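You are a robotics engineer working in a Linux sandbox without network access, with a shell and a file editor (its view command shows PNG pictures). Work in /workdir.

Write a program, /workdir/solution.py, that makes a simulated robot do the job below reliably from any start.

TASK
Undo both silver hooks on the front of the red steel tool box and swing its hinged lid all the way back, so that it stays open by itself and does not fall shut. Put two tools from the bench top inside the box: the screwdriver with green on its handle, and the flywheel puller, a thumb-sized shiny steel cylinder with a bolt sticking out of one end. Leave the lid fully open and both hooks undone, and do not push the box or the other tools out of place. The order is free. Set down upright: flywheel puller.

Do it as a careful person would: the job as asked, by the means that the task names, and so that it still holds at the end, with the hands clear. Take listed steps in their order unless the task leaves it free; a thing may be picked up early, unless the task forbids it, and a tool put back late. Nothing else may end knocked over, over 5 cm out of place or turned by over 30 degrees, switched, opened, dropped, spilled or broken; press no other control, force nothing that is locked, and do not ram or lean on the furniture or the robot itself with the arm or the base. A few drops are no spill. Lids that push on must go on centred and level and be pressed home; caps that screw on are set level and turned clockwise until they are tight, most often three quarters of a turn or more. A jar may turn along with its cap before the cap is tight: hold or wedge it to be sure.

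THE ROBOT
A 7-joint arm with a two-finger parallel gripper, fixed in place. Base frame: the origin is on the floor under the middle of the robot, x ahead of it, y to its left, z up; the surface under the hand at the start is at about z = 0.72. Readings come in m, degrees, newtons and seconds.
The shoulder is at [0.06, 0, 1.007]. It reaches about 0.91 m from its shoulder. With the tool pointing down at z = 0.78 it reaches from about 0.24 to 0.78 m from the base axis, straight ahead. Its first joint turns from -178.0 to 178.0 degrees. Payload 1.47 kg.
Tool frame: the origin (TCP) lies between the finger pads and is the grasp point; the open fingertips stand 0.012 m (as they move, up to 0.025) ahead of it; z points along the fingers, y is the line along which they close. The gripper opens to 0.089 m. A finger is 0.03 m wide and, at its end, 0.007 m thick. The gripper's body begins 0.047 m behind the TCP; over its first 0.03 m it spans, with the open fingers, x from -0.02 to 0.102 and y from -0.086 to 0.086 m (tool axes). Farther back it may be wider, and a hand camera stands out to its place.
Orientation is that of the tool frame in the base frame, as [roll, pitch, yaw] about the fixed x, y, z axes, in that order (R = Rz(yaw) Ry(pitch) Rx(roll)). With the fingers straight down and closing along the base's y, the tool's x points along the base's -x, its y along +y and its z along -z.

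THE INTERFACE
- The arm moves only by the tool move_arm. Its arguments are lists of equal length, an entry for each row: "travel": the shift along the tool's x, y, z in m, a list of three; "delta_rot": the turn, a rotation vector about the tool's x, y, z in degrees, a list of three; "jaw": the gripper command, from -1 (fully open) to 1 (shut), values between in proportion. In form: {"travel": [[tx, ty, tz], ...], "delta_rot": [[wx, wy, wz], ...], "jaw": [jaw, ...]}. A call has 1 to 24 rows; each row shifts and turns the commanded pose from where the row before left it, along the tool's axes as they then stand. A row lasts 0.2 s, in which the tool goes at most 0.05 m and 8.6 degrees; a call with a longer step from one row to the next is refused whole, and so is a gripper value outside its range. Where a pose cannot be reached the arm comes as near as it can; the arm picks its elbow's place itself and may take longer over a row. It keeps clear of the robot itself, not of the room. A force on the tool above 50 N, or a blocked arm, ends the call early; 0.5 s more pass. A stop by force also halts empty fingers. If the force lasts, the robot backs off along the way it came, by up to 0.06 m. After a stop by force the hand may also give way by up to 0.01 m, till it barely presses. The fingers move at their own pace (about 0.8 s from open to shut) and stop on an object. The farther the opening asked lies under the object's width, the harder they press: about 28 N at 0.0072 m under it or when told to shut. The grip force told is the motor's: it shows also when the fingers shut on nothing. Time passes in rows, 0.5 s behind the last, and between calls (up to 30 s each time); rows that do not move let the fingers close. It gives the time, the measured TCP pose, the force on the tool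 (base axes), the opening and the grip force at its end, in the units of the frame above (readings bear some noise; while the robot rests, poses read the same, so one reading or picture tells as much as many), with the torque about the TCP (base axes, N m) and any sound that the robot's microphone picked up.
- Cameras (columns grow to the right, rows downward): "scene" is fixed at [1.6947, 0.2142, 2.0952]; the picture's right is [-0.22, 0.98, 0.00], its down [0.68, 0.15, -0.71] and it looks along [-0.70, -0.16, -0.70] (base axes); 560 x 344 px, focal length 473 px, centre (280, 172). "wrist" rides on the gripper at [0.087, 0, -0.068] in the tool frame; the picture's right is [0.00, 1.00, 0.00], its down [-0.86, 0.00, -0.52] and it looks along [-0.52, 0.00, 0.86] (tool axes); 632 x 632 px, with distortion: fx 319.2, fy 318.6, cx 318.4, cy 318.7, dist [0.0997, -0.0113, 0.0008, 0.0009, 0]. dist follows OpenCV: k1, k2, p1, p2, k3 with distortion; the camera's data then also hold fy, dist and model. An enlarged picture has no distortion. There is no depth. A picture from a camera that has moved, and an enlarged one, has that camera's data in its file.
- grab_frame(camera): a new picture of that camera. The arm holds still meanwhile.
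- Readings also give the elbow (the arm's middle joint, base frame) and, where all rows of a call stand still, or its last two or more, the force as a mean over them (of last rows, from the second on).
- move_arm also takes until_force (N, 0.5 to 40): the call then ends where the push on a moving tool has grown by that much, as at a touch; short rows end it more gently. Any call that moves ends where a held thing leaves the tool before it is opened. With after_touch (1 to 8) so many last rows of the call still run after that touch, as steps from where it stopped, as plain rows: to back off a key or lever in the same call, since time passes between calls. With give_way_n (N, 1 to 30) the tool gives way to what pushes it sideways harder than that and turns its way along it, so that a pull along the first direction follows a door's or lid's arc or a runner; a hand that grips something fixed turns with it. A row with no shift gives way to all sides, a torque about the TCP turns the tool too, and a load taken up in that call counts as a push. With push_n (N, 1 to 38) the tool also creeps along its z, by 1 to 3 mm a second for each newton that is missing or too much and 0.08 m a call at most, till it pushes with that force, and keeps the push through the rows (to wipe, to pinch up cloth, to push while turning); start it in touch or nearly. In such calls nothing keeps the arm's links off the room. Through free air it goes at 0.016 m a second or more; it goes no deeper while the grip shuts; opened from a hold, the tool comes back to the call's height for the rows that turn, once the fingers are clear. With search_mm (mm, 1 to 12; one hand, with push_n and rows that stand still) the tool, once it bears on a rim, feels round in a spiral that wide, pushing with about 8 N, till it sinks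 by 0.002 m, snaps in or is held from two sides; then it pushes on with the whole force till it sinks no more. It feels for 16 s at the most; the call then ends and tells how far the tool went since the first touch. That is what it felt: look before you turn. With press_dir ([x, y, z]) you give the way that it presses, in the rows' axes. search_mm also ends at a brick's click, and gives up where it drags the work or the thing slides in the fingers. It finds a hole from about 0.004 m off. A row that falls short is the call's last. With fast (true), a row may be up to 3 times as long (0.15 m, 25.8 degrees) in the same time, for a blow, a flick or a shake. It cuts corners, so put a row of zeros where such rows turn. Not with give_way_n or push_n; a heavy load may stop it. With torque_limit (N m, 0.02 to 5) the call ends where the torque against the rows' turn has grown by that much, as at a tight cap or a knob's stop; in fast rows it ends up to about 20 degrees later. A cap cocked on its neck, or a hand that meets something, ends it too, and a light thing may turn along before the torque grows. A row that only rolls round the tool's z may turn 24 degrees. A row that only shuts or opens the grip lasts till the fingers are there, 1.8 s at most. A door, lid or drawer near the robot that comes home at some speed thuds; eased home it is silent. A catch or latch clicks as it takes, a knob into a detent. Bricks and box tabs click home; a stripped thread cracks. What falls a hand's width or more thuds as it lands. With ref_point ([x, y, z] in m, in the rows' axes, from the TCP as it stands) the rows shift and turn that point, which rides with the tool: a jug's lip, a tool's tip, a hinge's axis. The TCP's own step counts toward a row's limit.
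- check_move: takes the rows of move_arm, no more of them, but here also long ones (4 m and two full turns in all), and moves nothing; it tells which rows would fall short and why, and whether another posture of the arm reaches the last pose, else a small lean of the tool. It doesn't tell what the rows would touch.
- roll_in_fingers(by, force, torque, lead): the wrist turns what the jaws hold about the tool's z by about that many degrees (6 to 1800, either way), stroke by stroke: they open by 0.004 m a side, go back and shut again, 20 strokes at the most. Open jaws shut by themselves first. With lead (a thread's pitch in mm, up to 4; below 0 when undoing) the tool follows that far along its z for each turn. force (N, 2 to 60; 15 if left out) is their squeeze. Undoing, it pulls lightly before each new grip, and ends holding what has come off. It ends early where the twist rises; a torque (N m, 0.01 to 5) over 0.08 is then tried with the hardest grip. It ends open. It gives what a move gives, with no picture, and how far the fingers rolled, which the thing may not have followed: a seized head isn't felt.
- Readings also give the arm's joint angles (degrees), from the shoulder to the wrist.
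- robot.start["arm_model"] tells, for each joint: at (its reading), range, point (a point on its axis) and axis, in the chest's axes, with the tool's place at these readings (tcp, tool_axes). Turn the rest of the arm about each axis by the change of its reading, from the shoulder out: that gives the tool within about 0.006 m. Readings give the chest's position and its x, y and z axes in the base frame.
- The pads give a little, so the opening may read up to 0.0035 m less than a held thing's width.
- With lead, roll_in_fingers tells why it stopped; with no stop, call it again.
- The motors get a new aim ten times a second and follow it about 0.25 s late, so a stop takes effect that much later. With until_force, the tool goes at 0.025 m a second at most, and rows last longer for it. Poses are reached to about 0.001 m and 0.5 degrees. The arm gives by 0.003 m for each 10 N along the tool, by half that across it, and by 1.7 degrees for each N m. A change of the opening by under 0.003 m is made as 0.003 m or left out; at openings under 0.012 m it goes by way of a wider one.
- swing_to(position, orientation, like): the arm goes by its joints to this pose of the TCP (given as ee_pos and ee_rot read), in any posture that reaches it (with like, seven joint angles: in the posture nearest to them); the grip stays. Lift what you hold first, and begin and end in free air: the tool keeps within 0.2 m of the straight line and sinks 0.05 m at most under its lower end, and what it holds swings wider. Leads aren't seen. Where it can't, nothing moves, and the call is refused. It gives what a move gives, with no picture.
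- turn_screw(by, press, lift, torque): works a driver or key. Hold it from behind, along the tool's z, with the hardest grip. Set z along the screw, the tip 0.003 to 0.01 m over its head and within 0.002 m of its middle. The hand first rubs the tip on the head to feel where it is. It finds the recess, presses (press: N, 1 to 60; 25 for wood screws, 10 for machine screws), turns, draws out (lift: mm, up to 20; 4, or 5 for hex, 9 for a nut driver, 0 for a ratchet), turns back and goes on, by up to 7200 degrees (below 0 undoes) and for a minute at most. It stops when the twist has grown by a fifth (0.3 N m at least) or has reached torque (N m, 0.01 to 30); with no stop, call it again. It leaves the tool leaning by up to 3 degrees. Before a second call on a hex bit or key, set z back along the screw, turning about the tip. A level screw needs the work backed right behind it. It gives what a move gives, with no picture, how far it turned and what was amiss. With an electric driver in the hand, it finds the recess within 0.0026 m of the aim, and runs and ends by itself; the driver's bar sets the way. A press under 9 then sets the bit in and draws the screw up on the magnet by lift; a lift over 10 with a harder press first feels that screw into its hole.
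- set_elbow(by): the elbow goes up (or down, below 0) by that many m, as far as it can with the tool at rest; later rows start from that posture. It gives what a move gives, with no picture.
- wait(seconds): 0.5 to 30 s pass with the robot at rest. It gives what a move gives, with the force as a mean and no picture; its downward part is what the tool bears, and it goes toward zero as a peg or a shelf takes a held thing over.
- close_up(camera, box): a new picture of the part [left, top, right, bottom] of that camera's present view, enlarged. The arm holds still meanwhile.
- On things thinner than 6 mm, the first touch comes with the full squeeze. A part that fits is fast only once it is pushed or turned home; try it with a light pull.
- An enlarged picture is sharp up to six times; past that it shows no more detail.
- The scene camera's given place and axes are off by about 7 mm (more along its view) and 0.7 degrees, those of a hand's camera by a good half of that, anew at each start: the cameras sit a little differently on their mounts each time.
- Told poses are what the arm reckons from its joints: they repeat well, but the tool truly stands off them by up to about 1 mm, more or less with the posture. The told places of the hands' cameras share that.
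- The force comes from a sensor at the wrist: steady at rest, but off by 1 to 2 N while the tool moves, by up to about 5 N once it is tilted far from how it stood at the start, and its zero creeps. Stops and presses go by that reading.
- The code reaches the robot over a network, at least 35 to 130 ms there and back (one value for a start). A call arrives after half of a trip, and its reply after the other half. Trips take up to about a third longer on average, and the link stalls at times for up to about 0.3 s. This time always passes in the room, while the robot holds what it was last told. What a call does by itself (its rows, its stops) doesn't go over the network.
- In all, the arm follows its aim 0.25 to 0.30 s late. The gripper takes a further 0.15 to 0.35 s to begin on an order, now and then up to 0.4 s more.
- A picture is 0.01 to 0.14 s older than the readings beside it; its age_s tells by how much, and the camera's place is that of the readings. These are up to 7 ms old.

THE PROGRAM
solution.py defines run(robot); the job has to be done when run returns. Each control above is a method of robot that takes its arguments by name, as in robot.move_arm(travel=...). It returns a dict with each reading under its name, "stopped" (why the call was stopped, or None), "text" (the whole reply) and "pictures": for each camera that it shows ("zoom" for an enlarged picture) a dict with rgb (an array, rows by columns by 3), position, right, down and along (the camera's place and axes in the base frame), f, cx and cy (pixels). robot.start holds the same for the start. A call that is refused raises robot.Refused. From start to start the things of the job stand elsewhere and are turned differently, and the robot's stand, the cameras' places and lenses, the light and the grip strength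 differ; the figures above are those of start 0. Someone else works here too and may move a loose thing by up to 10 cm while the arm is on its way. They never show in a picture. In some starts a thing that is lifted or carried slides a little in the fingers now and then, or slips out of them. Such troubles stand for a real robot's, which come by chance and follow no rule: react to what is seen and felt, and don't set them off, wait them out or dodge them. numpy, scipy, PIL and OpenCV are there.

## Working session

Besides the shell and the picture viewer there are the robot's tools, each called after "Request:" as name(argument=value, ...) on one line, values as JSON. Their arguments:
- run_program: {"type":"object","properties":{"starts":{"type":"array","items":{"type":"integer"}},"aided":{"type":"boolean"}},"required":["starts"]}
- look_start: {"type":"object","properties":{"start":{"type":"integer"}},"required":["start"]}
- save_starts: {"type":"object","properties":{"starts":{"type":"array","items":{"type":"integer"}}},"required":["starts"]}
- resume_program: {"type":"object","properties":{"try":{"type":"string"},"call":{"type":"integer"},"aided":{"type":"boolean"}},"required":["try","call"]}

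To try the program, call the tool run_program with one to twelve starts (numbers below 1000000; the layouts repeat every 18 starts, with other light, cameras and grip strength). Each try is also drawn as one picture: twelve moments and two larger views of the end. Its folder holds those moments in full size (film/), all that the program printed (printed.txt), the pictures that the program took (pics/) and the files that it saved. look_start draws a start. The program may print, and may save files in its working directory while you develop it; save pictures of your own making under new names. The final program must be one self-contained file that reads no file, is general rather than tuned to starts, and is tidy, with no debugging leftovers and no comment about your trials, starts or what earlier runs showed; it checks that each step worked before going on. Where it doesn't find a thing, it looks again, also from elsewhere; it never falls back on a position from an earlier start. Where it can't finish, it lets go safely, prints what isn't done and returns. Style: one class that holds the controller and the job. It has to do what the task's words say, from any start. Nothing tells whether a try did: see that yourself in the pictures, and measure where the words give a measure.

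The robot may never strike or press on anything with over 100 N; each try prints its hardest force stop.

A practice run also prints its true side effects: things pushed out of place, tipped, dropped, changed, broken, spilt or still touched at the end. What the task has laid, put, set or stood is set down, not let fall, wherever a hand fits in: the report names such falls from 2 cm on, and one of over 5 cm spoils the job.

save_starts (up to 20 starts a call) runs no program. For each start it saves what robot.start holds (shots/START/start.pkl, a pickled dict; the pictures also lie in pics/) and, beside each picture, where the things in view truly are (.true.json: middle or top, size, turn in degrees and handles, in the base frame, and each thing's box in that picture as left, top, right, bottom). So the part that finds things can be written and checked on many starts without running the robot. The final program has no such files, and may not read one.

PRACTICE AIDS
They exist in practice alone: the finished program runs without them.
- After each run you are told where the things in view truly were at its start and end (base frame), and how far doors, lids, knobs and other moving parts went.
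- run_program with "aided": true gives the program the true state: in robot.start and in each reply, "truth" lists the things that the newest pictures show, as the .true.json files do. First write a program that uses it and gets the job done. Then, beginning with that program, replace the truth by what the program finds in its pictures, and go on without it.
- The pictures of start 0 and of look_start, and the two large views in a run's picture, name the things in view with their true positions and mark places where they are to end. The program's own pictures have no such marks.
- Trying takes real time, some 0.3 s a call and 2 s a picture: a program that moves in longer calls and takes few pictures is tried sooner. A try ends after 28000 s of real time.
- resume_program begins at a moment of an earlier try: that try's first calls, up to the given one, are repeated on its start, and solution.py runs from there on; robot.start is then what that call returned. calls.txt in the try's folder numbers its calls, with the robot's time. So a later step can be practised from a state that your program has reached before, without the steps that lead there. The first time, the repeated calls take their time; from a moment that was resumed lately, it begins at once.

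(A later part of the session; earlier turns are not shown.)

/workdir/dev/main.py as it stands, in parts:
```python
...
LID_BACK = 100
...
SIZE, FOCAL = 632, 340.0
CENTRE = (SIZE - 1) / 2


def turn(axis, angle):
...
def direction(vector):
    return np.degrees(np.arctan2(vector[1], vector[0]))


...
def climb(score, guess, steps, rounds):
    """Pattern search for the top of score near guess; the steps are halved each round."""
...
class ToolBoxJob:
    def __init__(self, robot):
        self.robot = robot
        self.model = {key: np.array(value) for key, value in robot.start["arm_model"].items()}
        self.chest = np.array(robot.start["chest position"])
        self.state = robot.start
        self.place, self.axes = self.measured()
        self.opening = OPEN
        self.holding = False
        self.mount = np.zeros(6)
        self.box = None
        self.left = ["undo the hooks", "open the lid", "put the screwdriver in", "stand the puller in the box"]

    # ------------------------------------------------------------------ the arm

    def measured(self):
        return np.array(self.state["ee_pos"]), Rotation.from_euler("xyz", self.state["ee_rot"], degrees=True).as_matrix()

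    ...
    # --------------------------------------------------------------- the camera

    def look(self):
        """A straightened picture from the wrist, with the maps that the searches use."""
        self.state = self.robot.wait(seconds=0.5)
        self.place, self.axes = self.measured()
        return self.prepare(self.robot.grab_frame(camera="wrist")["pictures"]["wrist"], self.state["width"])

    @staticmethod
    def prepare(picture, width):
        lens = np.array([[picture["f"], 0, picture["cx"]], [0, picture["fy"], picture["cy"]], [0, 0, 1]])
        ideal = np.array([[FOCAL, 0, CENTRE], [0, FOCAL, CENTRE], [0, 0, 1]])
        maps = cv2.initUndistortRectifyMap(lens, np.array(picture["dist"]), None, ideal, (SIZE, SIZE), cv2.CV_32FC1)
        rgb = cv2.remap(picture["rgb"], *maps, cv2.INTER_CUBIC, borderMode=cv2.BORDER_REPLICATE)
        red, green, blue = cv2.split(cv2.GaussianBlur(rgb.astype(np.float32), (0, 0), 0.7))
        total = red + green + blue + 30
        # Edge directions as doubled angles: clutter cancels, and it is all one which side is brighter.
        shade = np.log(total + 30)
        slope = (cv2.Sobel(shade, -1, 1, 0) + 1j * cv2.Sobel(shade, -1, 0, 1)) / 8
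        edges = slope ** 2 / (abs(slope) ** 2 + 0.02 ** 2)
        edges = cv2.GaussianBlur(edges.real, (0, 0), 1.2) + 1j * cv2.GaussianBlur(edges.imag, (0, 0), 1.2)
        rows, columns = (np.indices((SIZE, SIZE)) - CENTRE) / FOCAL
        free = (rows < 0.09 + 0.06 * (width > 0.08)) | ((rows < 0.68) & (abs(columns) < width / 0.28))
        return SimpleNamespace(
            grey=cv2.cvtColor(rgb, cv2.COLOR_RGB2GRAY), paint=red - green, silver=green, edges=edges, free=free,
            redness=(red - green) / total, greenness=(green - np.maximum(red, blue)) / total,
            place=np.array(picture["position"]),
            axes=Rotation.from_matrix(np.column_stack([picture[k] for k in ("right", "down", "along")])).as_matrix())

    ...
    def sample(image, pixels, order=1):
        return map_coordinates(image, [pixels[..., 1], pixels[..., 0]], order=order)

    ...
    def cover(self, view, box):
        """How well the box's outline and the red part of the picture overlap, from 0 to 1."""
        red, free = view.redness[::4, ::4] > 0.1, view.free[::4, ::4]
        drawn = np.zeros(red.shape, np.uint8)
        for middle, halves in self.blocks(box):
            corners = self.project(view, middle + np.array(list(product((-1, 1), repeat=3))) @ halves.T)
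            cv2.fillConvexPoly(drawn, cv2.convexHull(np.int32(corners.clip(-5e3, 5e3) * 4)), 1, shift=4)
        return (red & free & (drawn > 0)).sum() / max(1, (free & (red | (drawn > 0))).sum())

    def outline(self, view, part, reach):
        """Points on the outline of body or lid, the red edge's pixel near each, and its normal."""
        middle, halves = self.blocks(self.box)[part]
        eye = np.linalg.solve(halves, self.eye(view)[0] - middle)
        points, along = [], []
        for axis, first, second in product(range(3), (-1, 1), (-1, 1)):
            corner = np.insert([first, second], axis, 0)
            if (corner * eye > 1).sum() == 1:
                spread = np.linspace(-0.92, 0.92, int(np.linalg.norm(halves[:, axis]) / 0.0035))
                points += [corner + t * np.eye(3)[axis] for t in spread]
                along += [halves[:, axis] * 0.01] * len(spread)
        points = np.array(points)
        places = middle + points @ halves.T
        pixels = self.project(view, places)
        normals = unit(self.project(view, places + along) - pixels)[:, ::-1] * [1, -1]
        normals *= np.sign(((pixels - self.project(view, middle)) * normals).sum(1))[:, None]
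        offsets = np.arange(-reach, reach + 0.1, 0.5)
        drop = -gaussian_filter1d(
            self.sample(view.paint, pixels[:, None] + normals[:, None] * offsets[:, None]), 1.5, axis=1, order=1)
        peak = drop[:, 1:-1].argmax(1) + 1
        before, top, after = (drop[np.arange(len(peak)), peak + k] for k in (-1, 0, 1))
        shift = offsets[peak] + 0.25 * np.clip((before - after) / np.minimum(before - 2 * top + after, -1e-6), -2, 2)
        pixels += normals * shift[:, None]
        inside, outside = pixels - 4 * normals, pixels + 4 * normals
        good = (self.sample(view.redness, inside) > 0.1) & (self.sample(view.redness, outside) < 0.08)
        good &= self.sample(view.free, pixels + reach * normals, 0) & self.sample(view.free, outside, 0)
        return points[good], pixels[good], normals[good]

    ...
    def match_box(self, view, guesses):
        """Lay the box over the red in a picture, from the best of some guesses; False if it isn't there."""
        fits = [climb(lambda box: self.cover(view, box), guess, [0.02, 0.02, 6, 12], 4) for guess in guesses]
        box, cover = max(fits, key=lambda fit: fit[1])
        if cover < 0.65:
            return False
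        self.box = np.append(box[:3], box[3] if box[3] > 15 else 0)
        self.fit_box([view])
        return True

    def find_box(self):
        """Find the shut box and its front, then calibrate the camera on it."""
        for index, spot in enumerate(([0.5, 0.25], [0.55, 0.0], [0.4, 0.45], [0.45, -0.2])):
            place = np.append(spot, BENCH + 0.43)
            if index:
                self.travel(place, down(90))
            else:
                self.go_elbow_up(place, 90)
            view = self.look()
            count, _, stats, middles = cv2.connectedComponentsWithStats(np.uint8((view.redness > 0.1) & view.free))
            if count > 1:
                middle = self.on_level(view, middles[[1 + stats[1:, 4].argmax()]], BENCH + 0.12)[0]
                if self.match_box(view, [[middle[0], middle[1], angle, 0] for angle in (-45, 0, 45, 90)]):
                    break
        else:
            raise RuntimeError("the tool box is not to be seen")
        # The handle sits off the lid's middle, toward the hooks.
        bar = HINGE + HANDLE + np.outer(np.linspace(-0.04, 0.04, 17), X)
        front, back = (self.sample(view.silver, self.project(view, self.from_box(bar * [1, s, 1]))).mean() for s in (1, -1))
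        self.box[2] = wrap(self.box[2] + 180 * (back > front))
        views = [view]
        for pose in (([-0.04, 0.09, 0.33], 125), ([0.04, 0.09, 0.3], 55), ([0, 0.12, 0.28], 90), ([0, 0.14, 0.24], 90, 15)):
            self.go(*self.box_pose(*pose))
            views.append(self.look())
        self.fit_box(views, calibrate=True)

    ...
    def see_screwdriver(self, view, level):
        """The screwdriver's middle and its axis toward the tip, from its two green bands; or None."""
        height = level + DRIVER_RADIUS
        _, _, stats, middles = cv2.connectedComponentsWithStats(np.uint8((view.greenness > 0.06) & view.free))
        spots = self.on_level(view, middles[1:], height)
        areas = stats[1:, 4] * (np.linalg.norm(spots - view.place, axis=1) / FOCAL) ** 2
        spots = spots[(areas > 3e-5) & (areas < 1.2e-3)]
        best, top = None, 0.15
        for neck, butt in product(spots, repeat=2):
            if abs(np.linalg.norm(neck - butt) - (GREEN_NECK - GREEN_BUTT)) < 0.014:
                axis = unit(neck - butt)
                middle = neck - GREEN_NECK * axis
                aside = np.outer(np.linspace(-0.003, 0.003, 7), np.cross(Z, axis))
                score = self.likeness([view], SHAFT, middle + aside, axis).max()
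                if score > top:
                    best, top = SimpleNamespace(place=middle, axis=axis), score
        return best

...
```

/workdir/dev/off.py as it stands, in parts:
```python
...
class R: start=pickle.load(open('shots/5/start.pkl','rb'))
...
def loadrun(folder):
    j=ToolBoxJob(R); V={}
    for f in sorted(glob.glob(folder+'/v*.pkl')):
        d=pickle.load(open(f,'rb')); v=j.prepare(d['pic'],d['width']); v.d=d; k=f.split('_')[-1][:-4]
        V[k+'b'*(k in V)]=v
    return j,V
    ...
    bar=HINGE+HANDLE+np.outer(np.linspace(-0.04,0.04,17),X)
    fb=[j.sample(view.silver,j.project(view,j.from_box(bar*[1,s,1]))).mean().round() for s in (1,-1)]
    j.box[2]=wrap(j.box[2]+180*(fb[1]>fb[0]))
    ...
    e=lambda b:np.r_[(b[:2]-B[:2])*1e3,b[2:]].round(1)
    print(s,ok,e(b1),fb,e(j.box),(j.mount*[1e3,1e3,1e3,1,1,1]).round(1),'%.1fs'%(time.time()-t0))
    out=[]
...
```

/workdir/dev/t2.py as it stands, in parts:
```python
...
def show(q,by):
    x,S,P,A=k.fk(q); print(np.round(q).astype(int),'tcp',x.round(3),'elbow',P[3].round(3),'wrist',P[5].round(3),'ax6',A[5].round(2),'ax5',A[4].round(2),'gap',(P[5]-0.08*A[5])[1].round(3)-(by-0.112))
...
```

View /tmp/m.png

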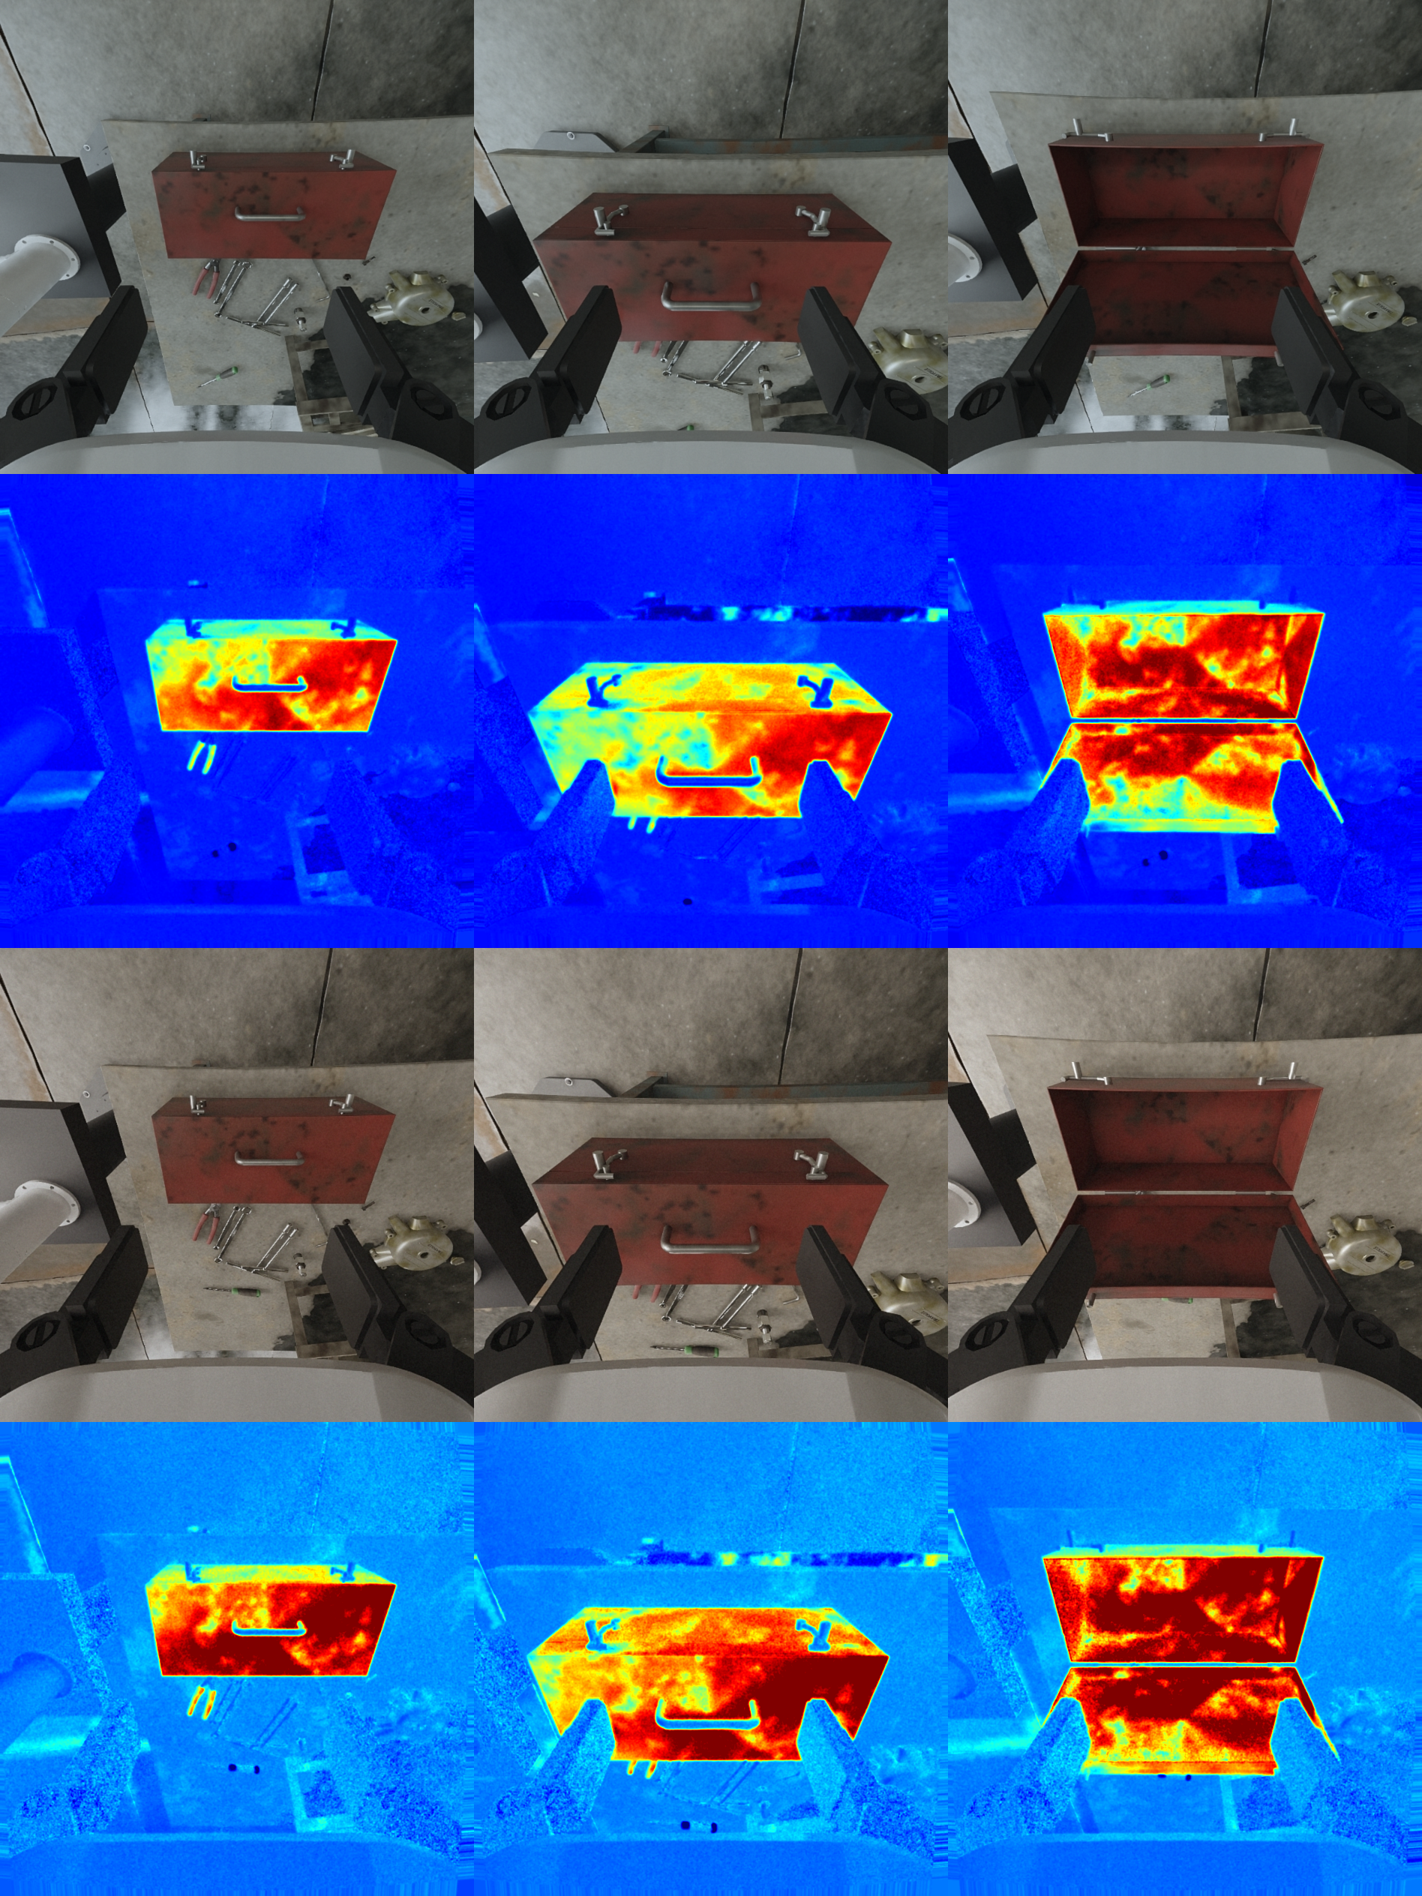

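```bash
cd /workdir; python3 - <<'E'
import re
s=open('dev/main.py').read()
s=s.replace("""        self.mount = np.zeros(6)
""","""        self.mount = np.zeros(6)
        # Most of what the camera sees is grey, which gives its colour cast.
        colours = robot.start["pictures"]["wrist"]["rgb"][::4, ::4].reshape(-1, 3) + 1.0
        self.cast = np.median(colours / colours[:, 1:2], axis=0).astype(np.float32)
""")
s=s.replace("""    @staticmethod
    def prepare(picture, width):""","""    def prepare(self, picture, width):""")
s=s.replace("rgb.astype(np.float32), (0, 0), 0.7))","rgb / self.cast, (0, 0), 0.7))")
s=s.replace("view.redness[::4, ::4] > 0.1","view.redness[::4, ::4] > RED").replace("inside) > 0.1) & (self.sample(view.redness, outside) < 0.08)","inside) > RED) & (self.sample(view.redness, outside) < RED)").replace("(view.redness > 0.1)","(view.redness > RED)")
s=s.replace("view.greenness > 0.06","view.greenness > GREEN")
s=s.replace("CENTRE = (SIZE - 1) / 2\n","CENTRE = (SIZE - 1) / 2\nRED, GREEN = 0.06, 0.05\n")
s=s.replace("climb(lambda box: self.cover(view, box), guess","climb(lambda box: self.cover(view, box) * (box[3] < LID_BACK + 7), guess")
open('dev/main.py','w').write(s)
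s=open('dev/off.py').read()
s=s.replace("    j=ToolBoxJob(R); V={}","    R.start['pictures']['wrist']['rgb']=cv2.imread(folder+'/pics/000_wrist.png')[...,::-1]\n    j=ToolBoxJob(R); V={}")
s=s.replace("print(s,ok,","print(s,j.cast.round(2),ok,").replace("[j.sample(view.silver","[int(j.sample(view.silver").replace(".mean().round() for",".mean()) for")
open('dev/off.py','w').write(s)
E
python3 dev/off.py | cut -c1-210 | head -24
```

```text
0 [1.03 1.   0.91] True [ 4.1 -2.7  0.1  0. ] [134, 58] [ 1.9 -0.3  0.2  0. ] [-1.  -0.5 -6.4 -0.  -0.5 -0.1] 0.7s
     B [ 2.2 -0.5  0.2  0. ] 0.88 [3, 0] B2 [ 2.2 -0.5  0.2  0. ] 0.89 [84, 87] O [  1.3  -0.2   0.2 100.4] 0.94 [81, 84] E [  1.   -0.5   0.2 100.4] 0.91 [87, 84]
     S0 [ 2.1  3.8 -2.9] S1 [ 1.3 -0.9 -0.5] S2 [ 0.  -0.4 -0.9] S3 [-0.2 -0.2 -1.1] E [1.4 0.2 0.3] P0 [0. 2.] 0.3 P1 [2. 1.] 0.32 P2 [1.  0.5] 0.37 P3 [0. 3.] 0.24 E [1. 0.] 0.41
1 [0.96 1.   0.95] True [-1.1 -4.9 -0.5  0. ] [107, 46] [1.1 0.2 0.  0. ] [ 0.9 -1.3 -5.   0.2  0.2 -0.4] 0.6s
     B [1.3 0.1 0.1 0. ] 0.9 [3, 0] B2 [ 0.2 -0.3  0.3  0. ] 0.89 [87, 84] O [ -0.8   0.    0.2 100.2] 0.94 [78, 84] E [-0.6 -0.5  0.1 99.8] 0.92 [78, 81]
     S0 [ 2.2 -3.5  2.7] S1 [ 0.4 -1.4  0. ] S2 [-0.6 -0.8 -0.4] S3 [-0.6 -0.8 -0.8] E [0.9 0.6 0.2] P0 [0.5 0.5] 0.36 P1 [0.5 0.5] 0.38 P2 [-0.5  0.5] 0.41 P3 [-1.   1.5] 0.32 E [ 0.  -1.5] 0.41
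2 [1.09 1.   0.89] True [ 6.1 -2.9 -0.1  0. ] [156, 49] [ 0.7 -1.6 -0.3  0. ] [-2.2 -1.2 -0.6  0.  -0.4  0.1] 0.6s
     B [ 1.  -1.5 -0.3  0. ] 0.9 [3, 0] B2 [-0.2 -1.8 -0.2  0. ] 0.91 [84, 84] O [ -0.2  -1.2  -0.2 100.6] 0.94 [75, 81] E [ -0.2  -1.5  -0.2 100.2] 0.92 [60, 66]
     S0 [-0.7  3.1 -3.5] S1 [ 0.1 -1.  -1.1] S2 [-1.4 -1.4 -1.3] S3 None E [ 1.  -1.9 -0.4] P0 [-0.5 -1. ] 0.33 P1 [ 0.  -1.5] 0.38 P2 [-0.5 -1. ] 0.39 P3 [-1.   0.5] 0.27 E [ 1. -2.] 0.44
3 [1.03 1.   0.9 ] True [-4.1 -2.4  0.1  0. ] [179, 69] [ 0.1  1.6 -0.1  0. ] [ 2.4 -1.5  1.2  0.3  0.2  0.2] 0.6s
     B [ 0.2  1.7 -0.   0. ] 0.9 [3, 0] B2 [-0.1  2.2  0.   0. ] 0.91 [84, 84] O [ -0.1   2.    0.  100.3] 0.95 [78, 78] E [ -0.1   1.7  -0.1 100. ] 0.9 [60, 69]
     S0 [ 1.9 -0.7  0.9] S1 [ 2.3 -0.7 -0.3] S2 [ 0.7 -0.9 -0.5] S3 None E [0.7 1.6 0.5] P0 [0. 2.] 0.36 P1 [0.  1.5] 0.39 P2 [-1.  2.] 0.42 P3 [-1.5  2.5] 0.23 E [0. 2.] 0.39
5 [1.07 1.   0.9 ] True [-6.3 -1.7 -0.3  0. ] [127, 46] [-0.1 -1.   0.1  0. ] [ 3.4 -2.4 -2.8 -0.4  0.4 -0.3] 0.6s
     B [ 0.1 -1.   0.1  0. ] 0.89 [3, 0] B2 [-0.1 -0.9  0.1  0. ] 0.91 [84, 84] O [ -0.2  -0.8   0.  100.4] 0.94 [78, 81] E [ -0.6  -1.    0.  100.2] 0.91 [78, 81]
     S0 [-0.3  0.2 -1. ] S1 [ 0.8 -1.  -0.4] S2 [-0.2 -1.2 -0.9] S3 None E [-0.6 -0.1  0.2] P0 [-0.5  0. ] 0.36 P1 [-0.5  0. ] 0.39 P2 [-1.  0.] 0.44 P3 [-1.   0.5] 0.32 E [ 0.  -0.5] 0.44
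7 [1.07 1.   0.9 ] True [ -4.1  -0.7 180.2   0. ] [66, 187] [ 0.8 -1.1  0.2  0. ] [ 1.3 -2.8  2.4 -0.3  0.4  0. ] 0.6s
     B [ 0.6 -1.1  0.3  0. ] 0.9 [3, 0] B2 [ 1.  -1.2  0.2  0. ] 0.9 [84, 84] O [  0.1  -1.2   0.2 100.2] 0.94 [78, 72]
     S0 [ 2.6 -1.8  1. ] S1 [ 0.6 -1.3 -0.1] S2 [ 0.9 -2.5  0.3] S3 [ 1.5 -4.7 -0.1]
8 [1.06 1.   0.87] True [3.7 1.5 0.2 0. ] [157, 54] [0.7 0.  0.2 0. ] [-3.9 -0.3 -0.5 -0.2  0.1 -0. ] 0.6s
     B [0.6 0.1 0.2 0. ] 0.9 [3, 0] B2 [ 0.6 -0.3  0.2  0. ] 0.91 [84, 84] O [ -0.1   0.    0.2 100.3] 0.94 [78, 78] E [ -0.2   0.1   0.2 100.1] 0.91 [78, 63]
     S0 [1.2 2.7 4.8] S1 [ 1.5 -0.3  0.4] S2 [ 1.9 -0.2 -0. ] S3 [ 3.6 -0.1 -0.5] E [ 0.8  0.7 -1.7] P0 [0.5 1. ] 0.34 P1 [0.5 1. ] 0.39 P2 [0.  0.5] 0.41 P3 [0. 0.] 0.21 E [-2.  -2.5] 0.41
9 [1.1  1.   0.88] True [-0.5 -1.6 -0.3  0. ] [152, 47] [0.2 0.1 0.  0. ] [ 2.  -0.8  1.7  0.1 -0.1 -0.4] 0.6s
     B [0.3 0.2 0.  0. ] 0.91 [3, 0] B2 [-0.1  0.2  0.1  0. ] 0.92 [81, 84] O [ -0.4   0.3   0.1 100.1] 0.95 [78, 72]
     S0 [0.4 2.  0.2] S1 [-0.9 -0.2 -0.4] S2 [-0.8 -0.9 -0.4] S3 [ 0.5 -2.1 -0.4]
```

```bash
cd /workdir; cat > dev/dbg.py <<'E'


# ---- development logging
import pickle, inspect
np.set_printoptions(precision=4, suppress=True, linewidth=250)
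def _log(*a):
    with open('log.txt','a') as f: print(*a,file=f)
def _who():
    return '<'.join(f.function for f in inspect.stack()[2:7] if f.function not in ('w','run','<module>','_run_code','go_through','<genexpr>'))
def _wrap(name,show):
    f=getattr(ToolBoxJob,name)
    def w(self,*a,**k):
        r=f(self,*a,**k); _log(name,show(self,r,a)); return r
    setattr(ToolBoxJob,name,w)
def _st(s,r,a):
    o=s.state; t=''
    for x in o.get('truth',[]):
        if x['name'] in ('flywheel puller','flat screwdriver'):
            p,R=s.measured(); c=R.T@(np.array(x['centre'])-p)
            if np.linalg.norm(c)<.08: t+=' INHAND %s yaw %s tilt %s'%((c*1e3).round(),x['yaw'],x['tilt'])
    return 't%.0f %s p%s h%.0f q%s f%s w%s %s %s%s [%s]'%(o['time'],r,np.array(o['ee_pos']).round(3),direction(s.axes[:,0]),np.round(o['joint angles']).astype(int).tolist(),o['ft_force'],o['width'],o.get('sound') or '',(o['stopped'] or '')[:110],t,_who())
for n in ('follow','grip','swing'): _wrap(n,_st)
for n in ('see_screwdriver','see_puller','hook_angle'): _wrap(n,lambda s,r,a:str(r).replace('namespace','').replace('array','').replace('np.float64',''))
_wrap('fit_box',lambda s,r,a:'%s %s'%(s.box,(s.mount*[1e3,1e3,1e3,1,1,1]).round(1)))
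_prep=ToolBoxJob.prepare; _n=[0]
def _prepare(self,pic,width):
    _n[0]+=1; pickle.dump(dict(pic=pic,width=width,truth=self.state.get('truth',[])),open('v%02d_%d.pkl'%(_n[0],_n[0]),'wb'))
    _log('VIEW',_n[0],*[(x['name'][:4],x['centre'],x['yaw'],x['tilt']) for x in self.state.get('truth',[]) if x['name'] in ('flywheel puller','flat screwdriver')])
    return _prep(self,pic,width)
ToolBoxJob.prepare=_prepare
E
cat dev/main.py dev/dbg.py > solution.py
```

```text
(no output)
```

Request:
run_program(starts=[20,26])

```text
start 20: the program ran to its end; ended at 196 s after 119 calls; force stops 0; side effects: none; picture: runs/009_start20/film.png
truly, at the start (base frame, m): left tool box hook middle [0.667, 0.2, 0.833], turned to 0.0 degrees (shut 0.0, open 90.0); right tool box hook middle [0.433, 0.2, 0.833], turned to 0.0 degrees (shut 0.0, open 90.0); tool box lid middle [0.55, 0.112, 0.856], turned to -0.0 degrees (shut 0.0, open 100.0); flywheel puller middle [0.675, -0.255, 0.74], turned 180.0 degrees; flat screwdriver middle [0.357, -0.474, 0.731], turned -176.0 degrees; steel tool box middle [0.55, 0.11, 0.775], turned 180.0 degrees
truly, at the end (base frame, m): left tool box hook middle [0.698, 0.2, 0.788], turned to 90.0 degrees (shut 0.0, open 90.0); right tool box hook middle [0.401, 0.2, 0.788], turned to 90.0 degrees (shut 0.0, open 90.0); tool box lid middle [0.55, -0.014, 0.909], turned to 100.0 degrees (shut 0.0, open 100.0); flywheel puller middle [0.489, 0.11, 0.743], turned 0.0 degrees; steel tool box top [0.55, 0.11, 0.722], turned -180.0 degrees; flat screwdriver middle [0.619, 0.109, 0.734], turned 0.0 degrees; puller bolt middle [0.489, 0.11, 0.782], turned to 0.0 degrees (shut 0.0, open 1440.0); steel tool box middle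 [0.55, 0.11, 0.775], turned -180.0 degrees; puller spindle middle [0.489, 0.11, 0.759], slid to 0.0 (shut 0.0, open 0.006); cover bolt middle [0.754, -0.05, 0.724], turned -116.0 degrees
truly, parts that move: left tool box hook turns from 0 (shut) to 90 (open) degrees: 0 at the start, 0 to 90 on the way, 90 at the end; right tool box hook turns from 0 (shut) to 90 (open) degrees: 0 at the start, 0 to 90 on the way, 90 at the end; tool box lid turns from 0 (shut) to 100 (open) degrees: -0 at the start, -0 to 100 on the way, 100 at the end; puller bolt turns from 0 (shut) to 1440 (open) degrees: 0 at the start, 0 to 0 on the way, 0 at the end; puller spindle slides from 0 (shut) to 6 (open) mm: 0 at the start, 0 to 0 on the way, 0 at the end; gearbox shaft turns from 0 (shut) to 360 (open) degrees: -0 at the start, -0 to -0 on the way, -0 at the end; breather hose tip turns from -70 (shut) to 70 (open) degrees: -0 at the start, -0 to -0 on the way, -0 at the end; breather hose root turns from -70 (shut) to 70 (open) degrees: 0 at the start, 0 to 0 on the way, 0 at the end
namespace(place=array([0.619 , 0.1092, 0.733 ]), axis=array([ 1.    , -0.0067,  0.    ]))
namespace(place=array([0.4876, 0.1102, 0.722 ]), axis=array([0., 0., 1.]), score=np.float64(0.46518172637499483))
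[np.int64(87), np.int64(84)] [  0.5493   0.11    -0.0195 101.0103]

start 26: the program ran to its end; ended at 189 s after 119 calls; force stops 0; side effects: none; picture: runs/009_start26/film.png
truly, at the start (base frame, m): left tool box hook middle [0.667, 0.201, 0.833], turned to 0.0 degrees (shut 0.0, open 90.0); right tool box hook middle [0.433, 0.201, 0.833], turned to 0.0 degrees (shut 0.0, open 90.0); tool box lid middle [0.55, 0.112, 0.856], turned to -0.0 degrees (shut 0.0, open 100.0); flywheel puller middle [0.675, -0.255, 0.74], turned 180.0 degrees; flat screwdriver middle [0.363, -0.461, 0.731], turned 20.0 degrees; steel tool box middle [0.55, 0.11, 0.775], turned -180.0 degrees
truly, at the end (base frame, m): left tool box hook middle [0.698, 0.201, 0.788], turned to 90.0 degrees (shut 0.0, open 90.0); right tool box hook middle [0.401, 0.2, 0.788], turned to 90.0 degrees (shut 0.0, open 90.0); tool box lid middle [0.55, -0.014, 0.909], turned to 100.0 degrees (shut 0.0, open 100.0); flywheel puller middle [0.608, 0.113, 0.743], turned 0.0 degrees; puller bolt middle [0.608, 0.113, 0.782], turned to 0.0 degrees (shut 0.0, open 1440.0); steel tool box middle [0.55, 0.11, 0.775], turned -180.0 degrees; puller spindle middle [0.608, 0.113, 0.759], slid to 0.0 (shut 0.0, open 0.006); cover bolt middle [0.754, -0.05, 0.724], turned -116.0 degrees
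truly, parts that move: left tool box hook turns from 0 (shut) to 90 (open) degrees: 0 at the start, 0 to 90 on the way, 90 at the end; right tool box hook turns from 0 (shut) to 90 (open) degrees: 0 at the start, 0 to 90 on the way, 90 at the end; tool box lid turns from 0 (shut) to 100 (open) degrees: -0 at the start, -0 to 100 on the way, 100 at the end; puller bolt turns from 0 (shut) to 1440 (open) degrees: 0 at the start, 0 to 0 on the way, 0 at the end; puller spindle slides from 0 (shut) to 6 (open) mm: 0 at the start, 0 to 0 on the way, 0 at the end; breather hose tip turns from -70 (shut) to 70 (open) degrees: -0 at the start, -0 to -0 on the way, -0 at the end
namespace(place=array([0.4831, 0.1135, 0.733 ]), axis=array([-0.9999,  0.0102,  0.    ]))
namespace(place=array([0.6064, 0.1142, 0.722 ]), axis=array([0., 0., 1.]), score=np.float64(0.38252711261683764))
[np.int64(84), np.int64(84)] [  0.5499   0.1112   0.424  100.6296]
```

```bash
cd /workdir; cut -c1-230 runs/009_start26/log.txt | grep -v "^VIEW" | tail -75
```

```text
follow t37 True p[0.428 0.248 0.925] h90 q[35, 5, 5, 117, -13, 68, -45] f[-0.1, 0.1, 0.2] w0.0246   [go<swing_hook<undo_hooks]
follow t41 True p[0.428 0.226 0.847] h90 q[33, 9, 4, 126, -15, 55, -43] f[-0.4, 0.0, 0.0] w0.0246   [feel<swing_hook<undo_hooks<do_job]
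grip t42 0.0097 p[0.43  0.227 0.847] h90 q[33, 9, 4, 126, -16, 55, -43] f[4.7, 0.5, 0.0] w0.0097   [swing_hook<undo_hooks<do_job]
follow t46 True p[0.396 0.226 0.806] h90 q[34, 10, 5, 133, -17, 48, -38] f[-0.3, -2.4, 6.2] w0.0097   [swing_hook<undo_hooks<do_job]
follow t48 False p[0.396 0.227 0.791] h90 q[34, 12, 4, 133, -18, 46, -37] f[2.5, -1.2, 0.3] w0.0097  stopped in row 7: the force on the tool changed by as much as was asked; the commanded pose now lies on the ro [feel<swing_hook<u
grip t49 0.0215 p[0.395 0.226 0.791] h90 q[34, 12, 5, 134, -18, 46, -38] f[0.0, -0.2, 0.0] w0.0215   [swing_hook<undo_hooks<do_job]
follow t50 True p[0.395 0.254 0.898] h90 q[35, 3, 7, 124, -12, 64, -41] f[-0.3, -0.1, -0.4] w0.0215   [go<swing_hook<undo_hooks]
follow t52 True p[0.549 0.251 0.959] h90 q[29, 22, 4, 88, -14, 78, -53] f[0.1, -0.1, 0.2] w0.0885   [go<view_box<view_front]
fit_box [0.5498 0.1112 0.3073 0.    ] [-4.6 -4.4  2.5 -0.6  0.2  0.3]
hook_angle 87
hook_angle 84
follow t56 True p[0.55  0.132 0.979] h0 q[23, 7, -8, 107, 1, 67, 14] f[-0.3, -0.1, 0.2] w0.0398   [go<swing_lid<open_lid]
follow t60 True p[0.55  0.132 0.899] h0 q[22, 12, -8, 114, 2, 54, 13] f[-0.2, 0.0, 0.1] w0.0398   [feel<swing_lid<open_lid<do_job]
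grip t61 0.0097 p[0.55 0.13 0.9 ] h0 q[22, 12, -8, 114, 2, 54, 13] f[-0.3, -2.6, 0.4] w0.0097   [swing_lid<open_lid<do_job]
follow t67 True p[ 0.551 -0.053  0.93 ] h0 q[-16, 33, -18, 96, 59, 104, -50] f[-5.4, -1.6, -0.1] w0.0097   [swing_lid<open_lid<do_job]
follow t68 True p[ 0.551 -0.06   0.924] h0 q[-18, 36, -17, 94, 60, 106, -52] f[-5.8, 0.3, 1.2] w0.0097   [swing_lid<open_lid<do_job]
grip t70 0.0312 p[ 0.552 -0.06   0.924] h0 q[-18, 36, -17, 94, 60, 106, -52] f[0.1, -0.1, -0.2] w0.0312   [swing_lid<open_lid<do_job]
follow t73 True p[ 0.553 -0.116  1.101] h0 q[7, 7, -22, 88, 2, 86, -15] f[0.0, 0.1, 0.3] w0.0312   [swing_lid<open_lid<do_job]
follow t76 True p[0.551 0.142 1.1  ] h90 q[20, 8, -4, 86, 0, 87, -75] f[0.0, -0.2, 0.2] w0.0889   [go<view_box<view_top]
fit_box [ 0.5495  0.1116  0.3815 99.9977] [-4.6 -4.4  2.5 -0.6  0.2  0.3]
follow t81 True p[ 0.452 -0.29   1.079] h90 q[-7, 2, -31, 96, 1, 82, -128] f[0.0, -0.3, -0.2] w0.0889   [glide<travel<survey]
see_screwdriver (place=([ 0.3624, -0.4581,  0.731 ]), axis=([0.9121, 0.41  , 0.    ]))
follow t90 True p[ 0.326 -0.475  0.95 ] h-156 q[-10, 26, -61, 100, 25, 68, 78] f[0.2, -0.2, 0.2] w0.0889   [glide<pick_screwdriver<do_job]
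see_screwdriver (place=([ 0.3643, -0.461 ,  0.731 ]), axis=([0.9415, 0.3369, 0.    ]))
follow t93 True p[ 0.324 -0.475  0.821] h-156 q[-16, 36, -51, 108, 35, 53, 71] f[-0.3, 0.0, -0.3] w0.0499   [go<pick_screwdriver<do_job]
see_screwdriver (place=([ 0.3646, -0.4604,  0.731 ]), axis=([0.9406, 0.3395, 0.    ]))
follow t95 True p[ 0.326 -0.475  0.791] h-160 q[-17, 40, -49, 108, 39, 50, 74] f[0.1, -0.2, 0.1] w0.0499   [go<pick_screwdriver<do_job]
follow t97 True p[ 0.327 -0.475  0.749] h-160 q[-20, 44, -45, 108, 43, 46, 72] f[0.1, -0.1, 0.0] w0.0499   [feel<pick_screwdriver<do_job]
grip t99 0.0226 p[ 0.327 -0.474  0.749] h-160 q[-20, 44, -45, 108, 43, 46, 72] f[-0.2, 0.2, 0.2] w0.0226   [close_on<pick_screwdriver<do_job]
follow t100 True p[ 0.327 -0.474  0.848] h-160 q[-14, 34, -54, 107, 33, 56, 78] f[0.0, -0.2, -1.0] w0.0226   [go<put_in_box<do_job]
follow t102 True p[ 0.327 -0.474  1.079] h-160 q[-13, 24, -63, 81, 21, 88, 86] f[-0.1, -0.3, -1.1] w0.0226   [travel<put_in_box<do_job]
follow t107 True p[0.525 0.111 1.081] h0 q[46, 0, -33, 98, 0, 82, 13] f[0.0, 0.1, -0.2] w0.0226   [glide<travel<put_in_box]
follow t109 True p[0.524 0.111 0.882] h0 q[48, 9, -36, 123, 7, 50, 8] f[0.0, -0.1, -0.5] w0.0226   [go<travel<put_in_box]
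swing t110 True p[0.522 0.112 0.881] h0 q[62, 11, -50, 123, 11, 51, 5] f[0.0, -0.5, -0.6] w0.0226   [lead_elbow_off_lid<put_in_box<do_job]
swing t111 True p[0.523 0.111 0.881] h0 q[73, 16, -63, 122, 18, 52, 0] f[-0.2, 0.1, -0.8] w0.0226   [lead_elbow_off_lid<put_in_box<do_job]
follow t112 True p[0.523 0.111 0.781] h0 q[62, 29, -50, 125, 34, 40, -11] f[0.0, 0.0, -0.4] w0.0226   [go<put_in_box<do_job]
follow t115 False p[0.523 0.111 0.751] h0 q[59, 32, -45, 125, 38, 37, -14] f[0.1, 0.0, -0.8] w0.0226  stopped in row 11: the force on the tool changed by as much as was asked; the commanded pose now lies on the r [feel<put_in_box<
grip t116 0.0355 p[0.522 0.112 0.752] h0 q[59, 32, -45, 125, 38, 37, -13] f[-0.2, 0.1, 0.0] w0.0355   [put_in_box<do_job]
follow t118 True p[0.522 0.112 0.891] h0 q[75, 13, -64, 123, 15, 52, 2] f[-0.4, 0.2, 0.1] w0.0355   [go<put_in_box<do_job]
follow t119 True p[0.52  0.111 1.1  ] h0 q[79, -2, -64, 96, -2, 84, 15] f[0.0, 0.1, -0.4] w0.0355   [go<put_in_box<do_job]
swing t122 True p[0.55  0.141 1.1  ] h90 q[16, 7, 0, 87, 0, 86, -74] f[-0.2, 0.1, 0.0] w0.0355   [go_elbow_up<put_in_box<do_job]
follow t123 True p[0.549 0.142 1.1  ] h90 q[16, 7, 0, 87, 0, 86, -74] f[-0.2, 0.1, 0.4] w0.0889   [go<view_box<view_top]
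fit_box [ 0.5496  0.1116  0.3646 99.9654] [-4.6 -4.4  2.5 -0.6  0.2  0.3]
see_screwdriver (place=([0.4831, 0.1135, 0.733 ]), axis=([-0.9999,  0.0102,  0.    ]))
follow t127 True p[ 0.451 -0.29   1.08 ] h90 q[-10, 2, -27, 96, 1, 82, -128] f[-0.4, -0.1, 0.2] w0.0889   [glide<travel<survey]
follow t130 True p[ 0.572 -0.188  1.08 ] h125 q[-5, 14, -19, 81, 4, 85, -149] f[-0.3, -0.6, -0.2] w0.0889   [glide<travel<survey]
follow t134 True p[ 0.493 -0.349  1.08 ] h45 q[-14, 19, -32, 77, 10, 87, -90] f[0.1, -0.4, 0.1] w0.0889   [glide<travel<survey]
see_puller (place=([ 0.6738, -0.2529,  0.72  ]), axis=([0., 0., 1.]), score=(0.24687025173469598))
follow t142 True p[ 0.667 -0.262  0.929] h-135 q[4, 51, -50, 62, 37, 81, 95] f[-0.8, -0.6, 0.1] w0.0889   [glide<pick_puller<do_job]
follow t146 True p[ 0.664 -0.254  0.931] h-180 q[8, 53, -58, 64, 43, 83, 138] f[0.0, 0.2, 0.1] w0.0889   [glide<pick_puller<do_job]
see_puller (place=([ 0.6748, -0.2549,  0.72  ]), axis=([0., 0., 1.]), score=(0.41167579690192707))
follow t148 True p[ 0.675 -0.255  0.835] h-180 q[8, 60, -54, 68, 46, 74, 136] f[0.1, 0.0, 0.1] w0.055   [go<pick_puller<do_job]
see_puller (place=([ 0.6733, -0.2549,  0.72  ]), axis=([0., 0., 1.]), score=(0.4383606552517462))
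follow t150 True p[ 0.673 -0.254  0.83 ] h-180 q[8, 60, -54, 69, 47, 73, 136] f[0.0, -0.1, 0.1] w0.055   [go<pick_puller<do_job]
follow t154 True p[ 0.674 -0.254  0.758] h-180 q[7, 65, -50, 70, 49, 66, 134] f[0.1, 0.2, 0.0] w0.055   [feel<pick_puller<do_job]
grip t155 0.0269 p[ 0.673 -0.254  0.758] h-180 q[7, 65, -50, 70, 49, 66, 134] f[-0.3, -0.5, 0.2] w0.0269   [close_on<pick_puller<do_job]
follow t156 True p[ 0.673 -0.254  0.858] h-180 q[8, 58, -54, 67, 45, 76, 136] f[-0.1, 0.4, -1.9] w0.0269   [go<put_in_box<do_job]
follow t159 True p[ 0.58 -0.22  1.08] h-180 q[22, 33, -69, 73, 31, 93, 138] f[-0.4, -0.4, -1.6] w0.0269   [travel<put_in_box<do_job]
follow t164 True p[0.609 0.112 1.081] h0 q[40, 21, -37, 76, 12, 88, 4] f[-0.3, 0.0, -1.4] w0.0269   [glide<travel<put_in_box]
follow t166 True p[0.61  0.112 0.891] h0 q[41, 25, -35, 101, 17, 58, 1] f[-0.3, -0.2, -1.3] w0.0269   [go<travel<put_in_box]
follow t167 True p[0.609 0.112 0.79 ] h0 q[39, 35, -31, 106, 24, 46, -4] f[-0.4, -0.2, -1.5] w0.0269   [go<put_in_box<do_job]
follow t170 False p[0.609 0.113 0.761] h-0 q[38, 38, -29, 106, 26, 43, -5] f[-0.1, 0.1, -1.9] w0.0269  stopped in row 11: the force on the tool changed by as much as was asked; the commanded pose now lies on the r [feel<put_in_box
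grip t171 0.0402 p[0.609 0.112 0.761] h-0 q[38, 38, -29, 106, 26, 43, -6] f[-0.3, 0.1, 0.4] w0.0402   [put_in_box<do_job]
follow t172 True p[0.608 0.112 0.901] h-0 q[41, 24, -34, 101, 15, 60, 1] f[-0.2, -0.1, 0.1] w0.0402   [go<put_in_box<do_job]
follow t174 True p[0.607 0.111 1.099] h-0 q[39, 21, -37, 72, 12, 91, 4] f[-0.1, -0.2, -0.7] w0.0402   [go<put_in_box<do_job]
swing t176 True p[0.549 0.141 1.1  ] h90 q[18, 7, -2, 87, 0, 86, -75] f[0.1, 0.2, 0.0] w0.0402   [go_elbow_up<put_in_box<do_job]
follow t178 True p[0.549 0.142 1.1  ] h90 q[18, 7, -2, 87, 0, 87, -74] f[-0.4, 0.0, 0.0] w0.0889   [go<view_box<view_top]
fit_box [ 0.5494  0.1117  0.3716 99.9595] [-4.6 -4.4  2.5 -0.6  0.2  0.3]
follow t181 True p[0.49  0.091 1.08 ] h50 q[16, -8, -4, 107, 0, 81, -38] f[-0.6, 0.1, 0.2] w0.0889   [go<do_job]
follow t185 True p[0.609 0.092 1.08 ] h130 q[12, 17, -2, 77, 1, 86, -121] f[-0.2, -0.3, -0.1] w0.0889   [go<do_job]
see_puller (place=([0.6064, 0.1142, 0.722 ]), axis=([0., 0., 1.]), score=(0.38252711261683764))
follow t188 True p[0.549 0.252 0.961] h90 q[32, 22, 0, 89, -13, 77, -54] f[0.0, 0.3, 0.6] w0.0889   [go<view_box<view_front]
fit_box [  0.5499   0.1112   0.424  100.6296] [-4.6 -4.4  2.5 -0.6  0.2  0.3]
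hook_angle 84
hook_angle 84
```

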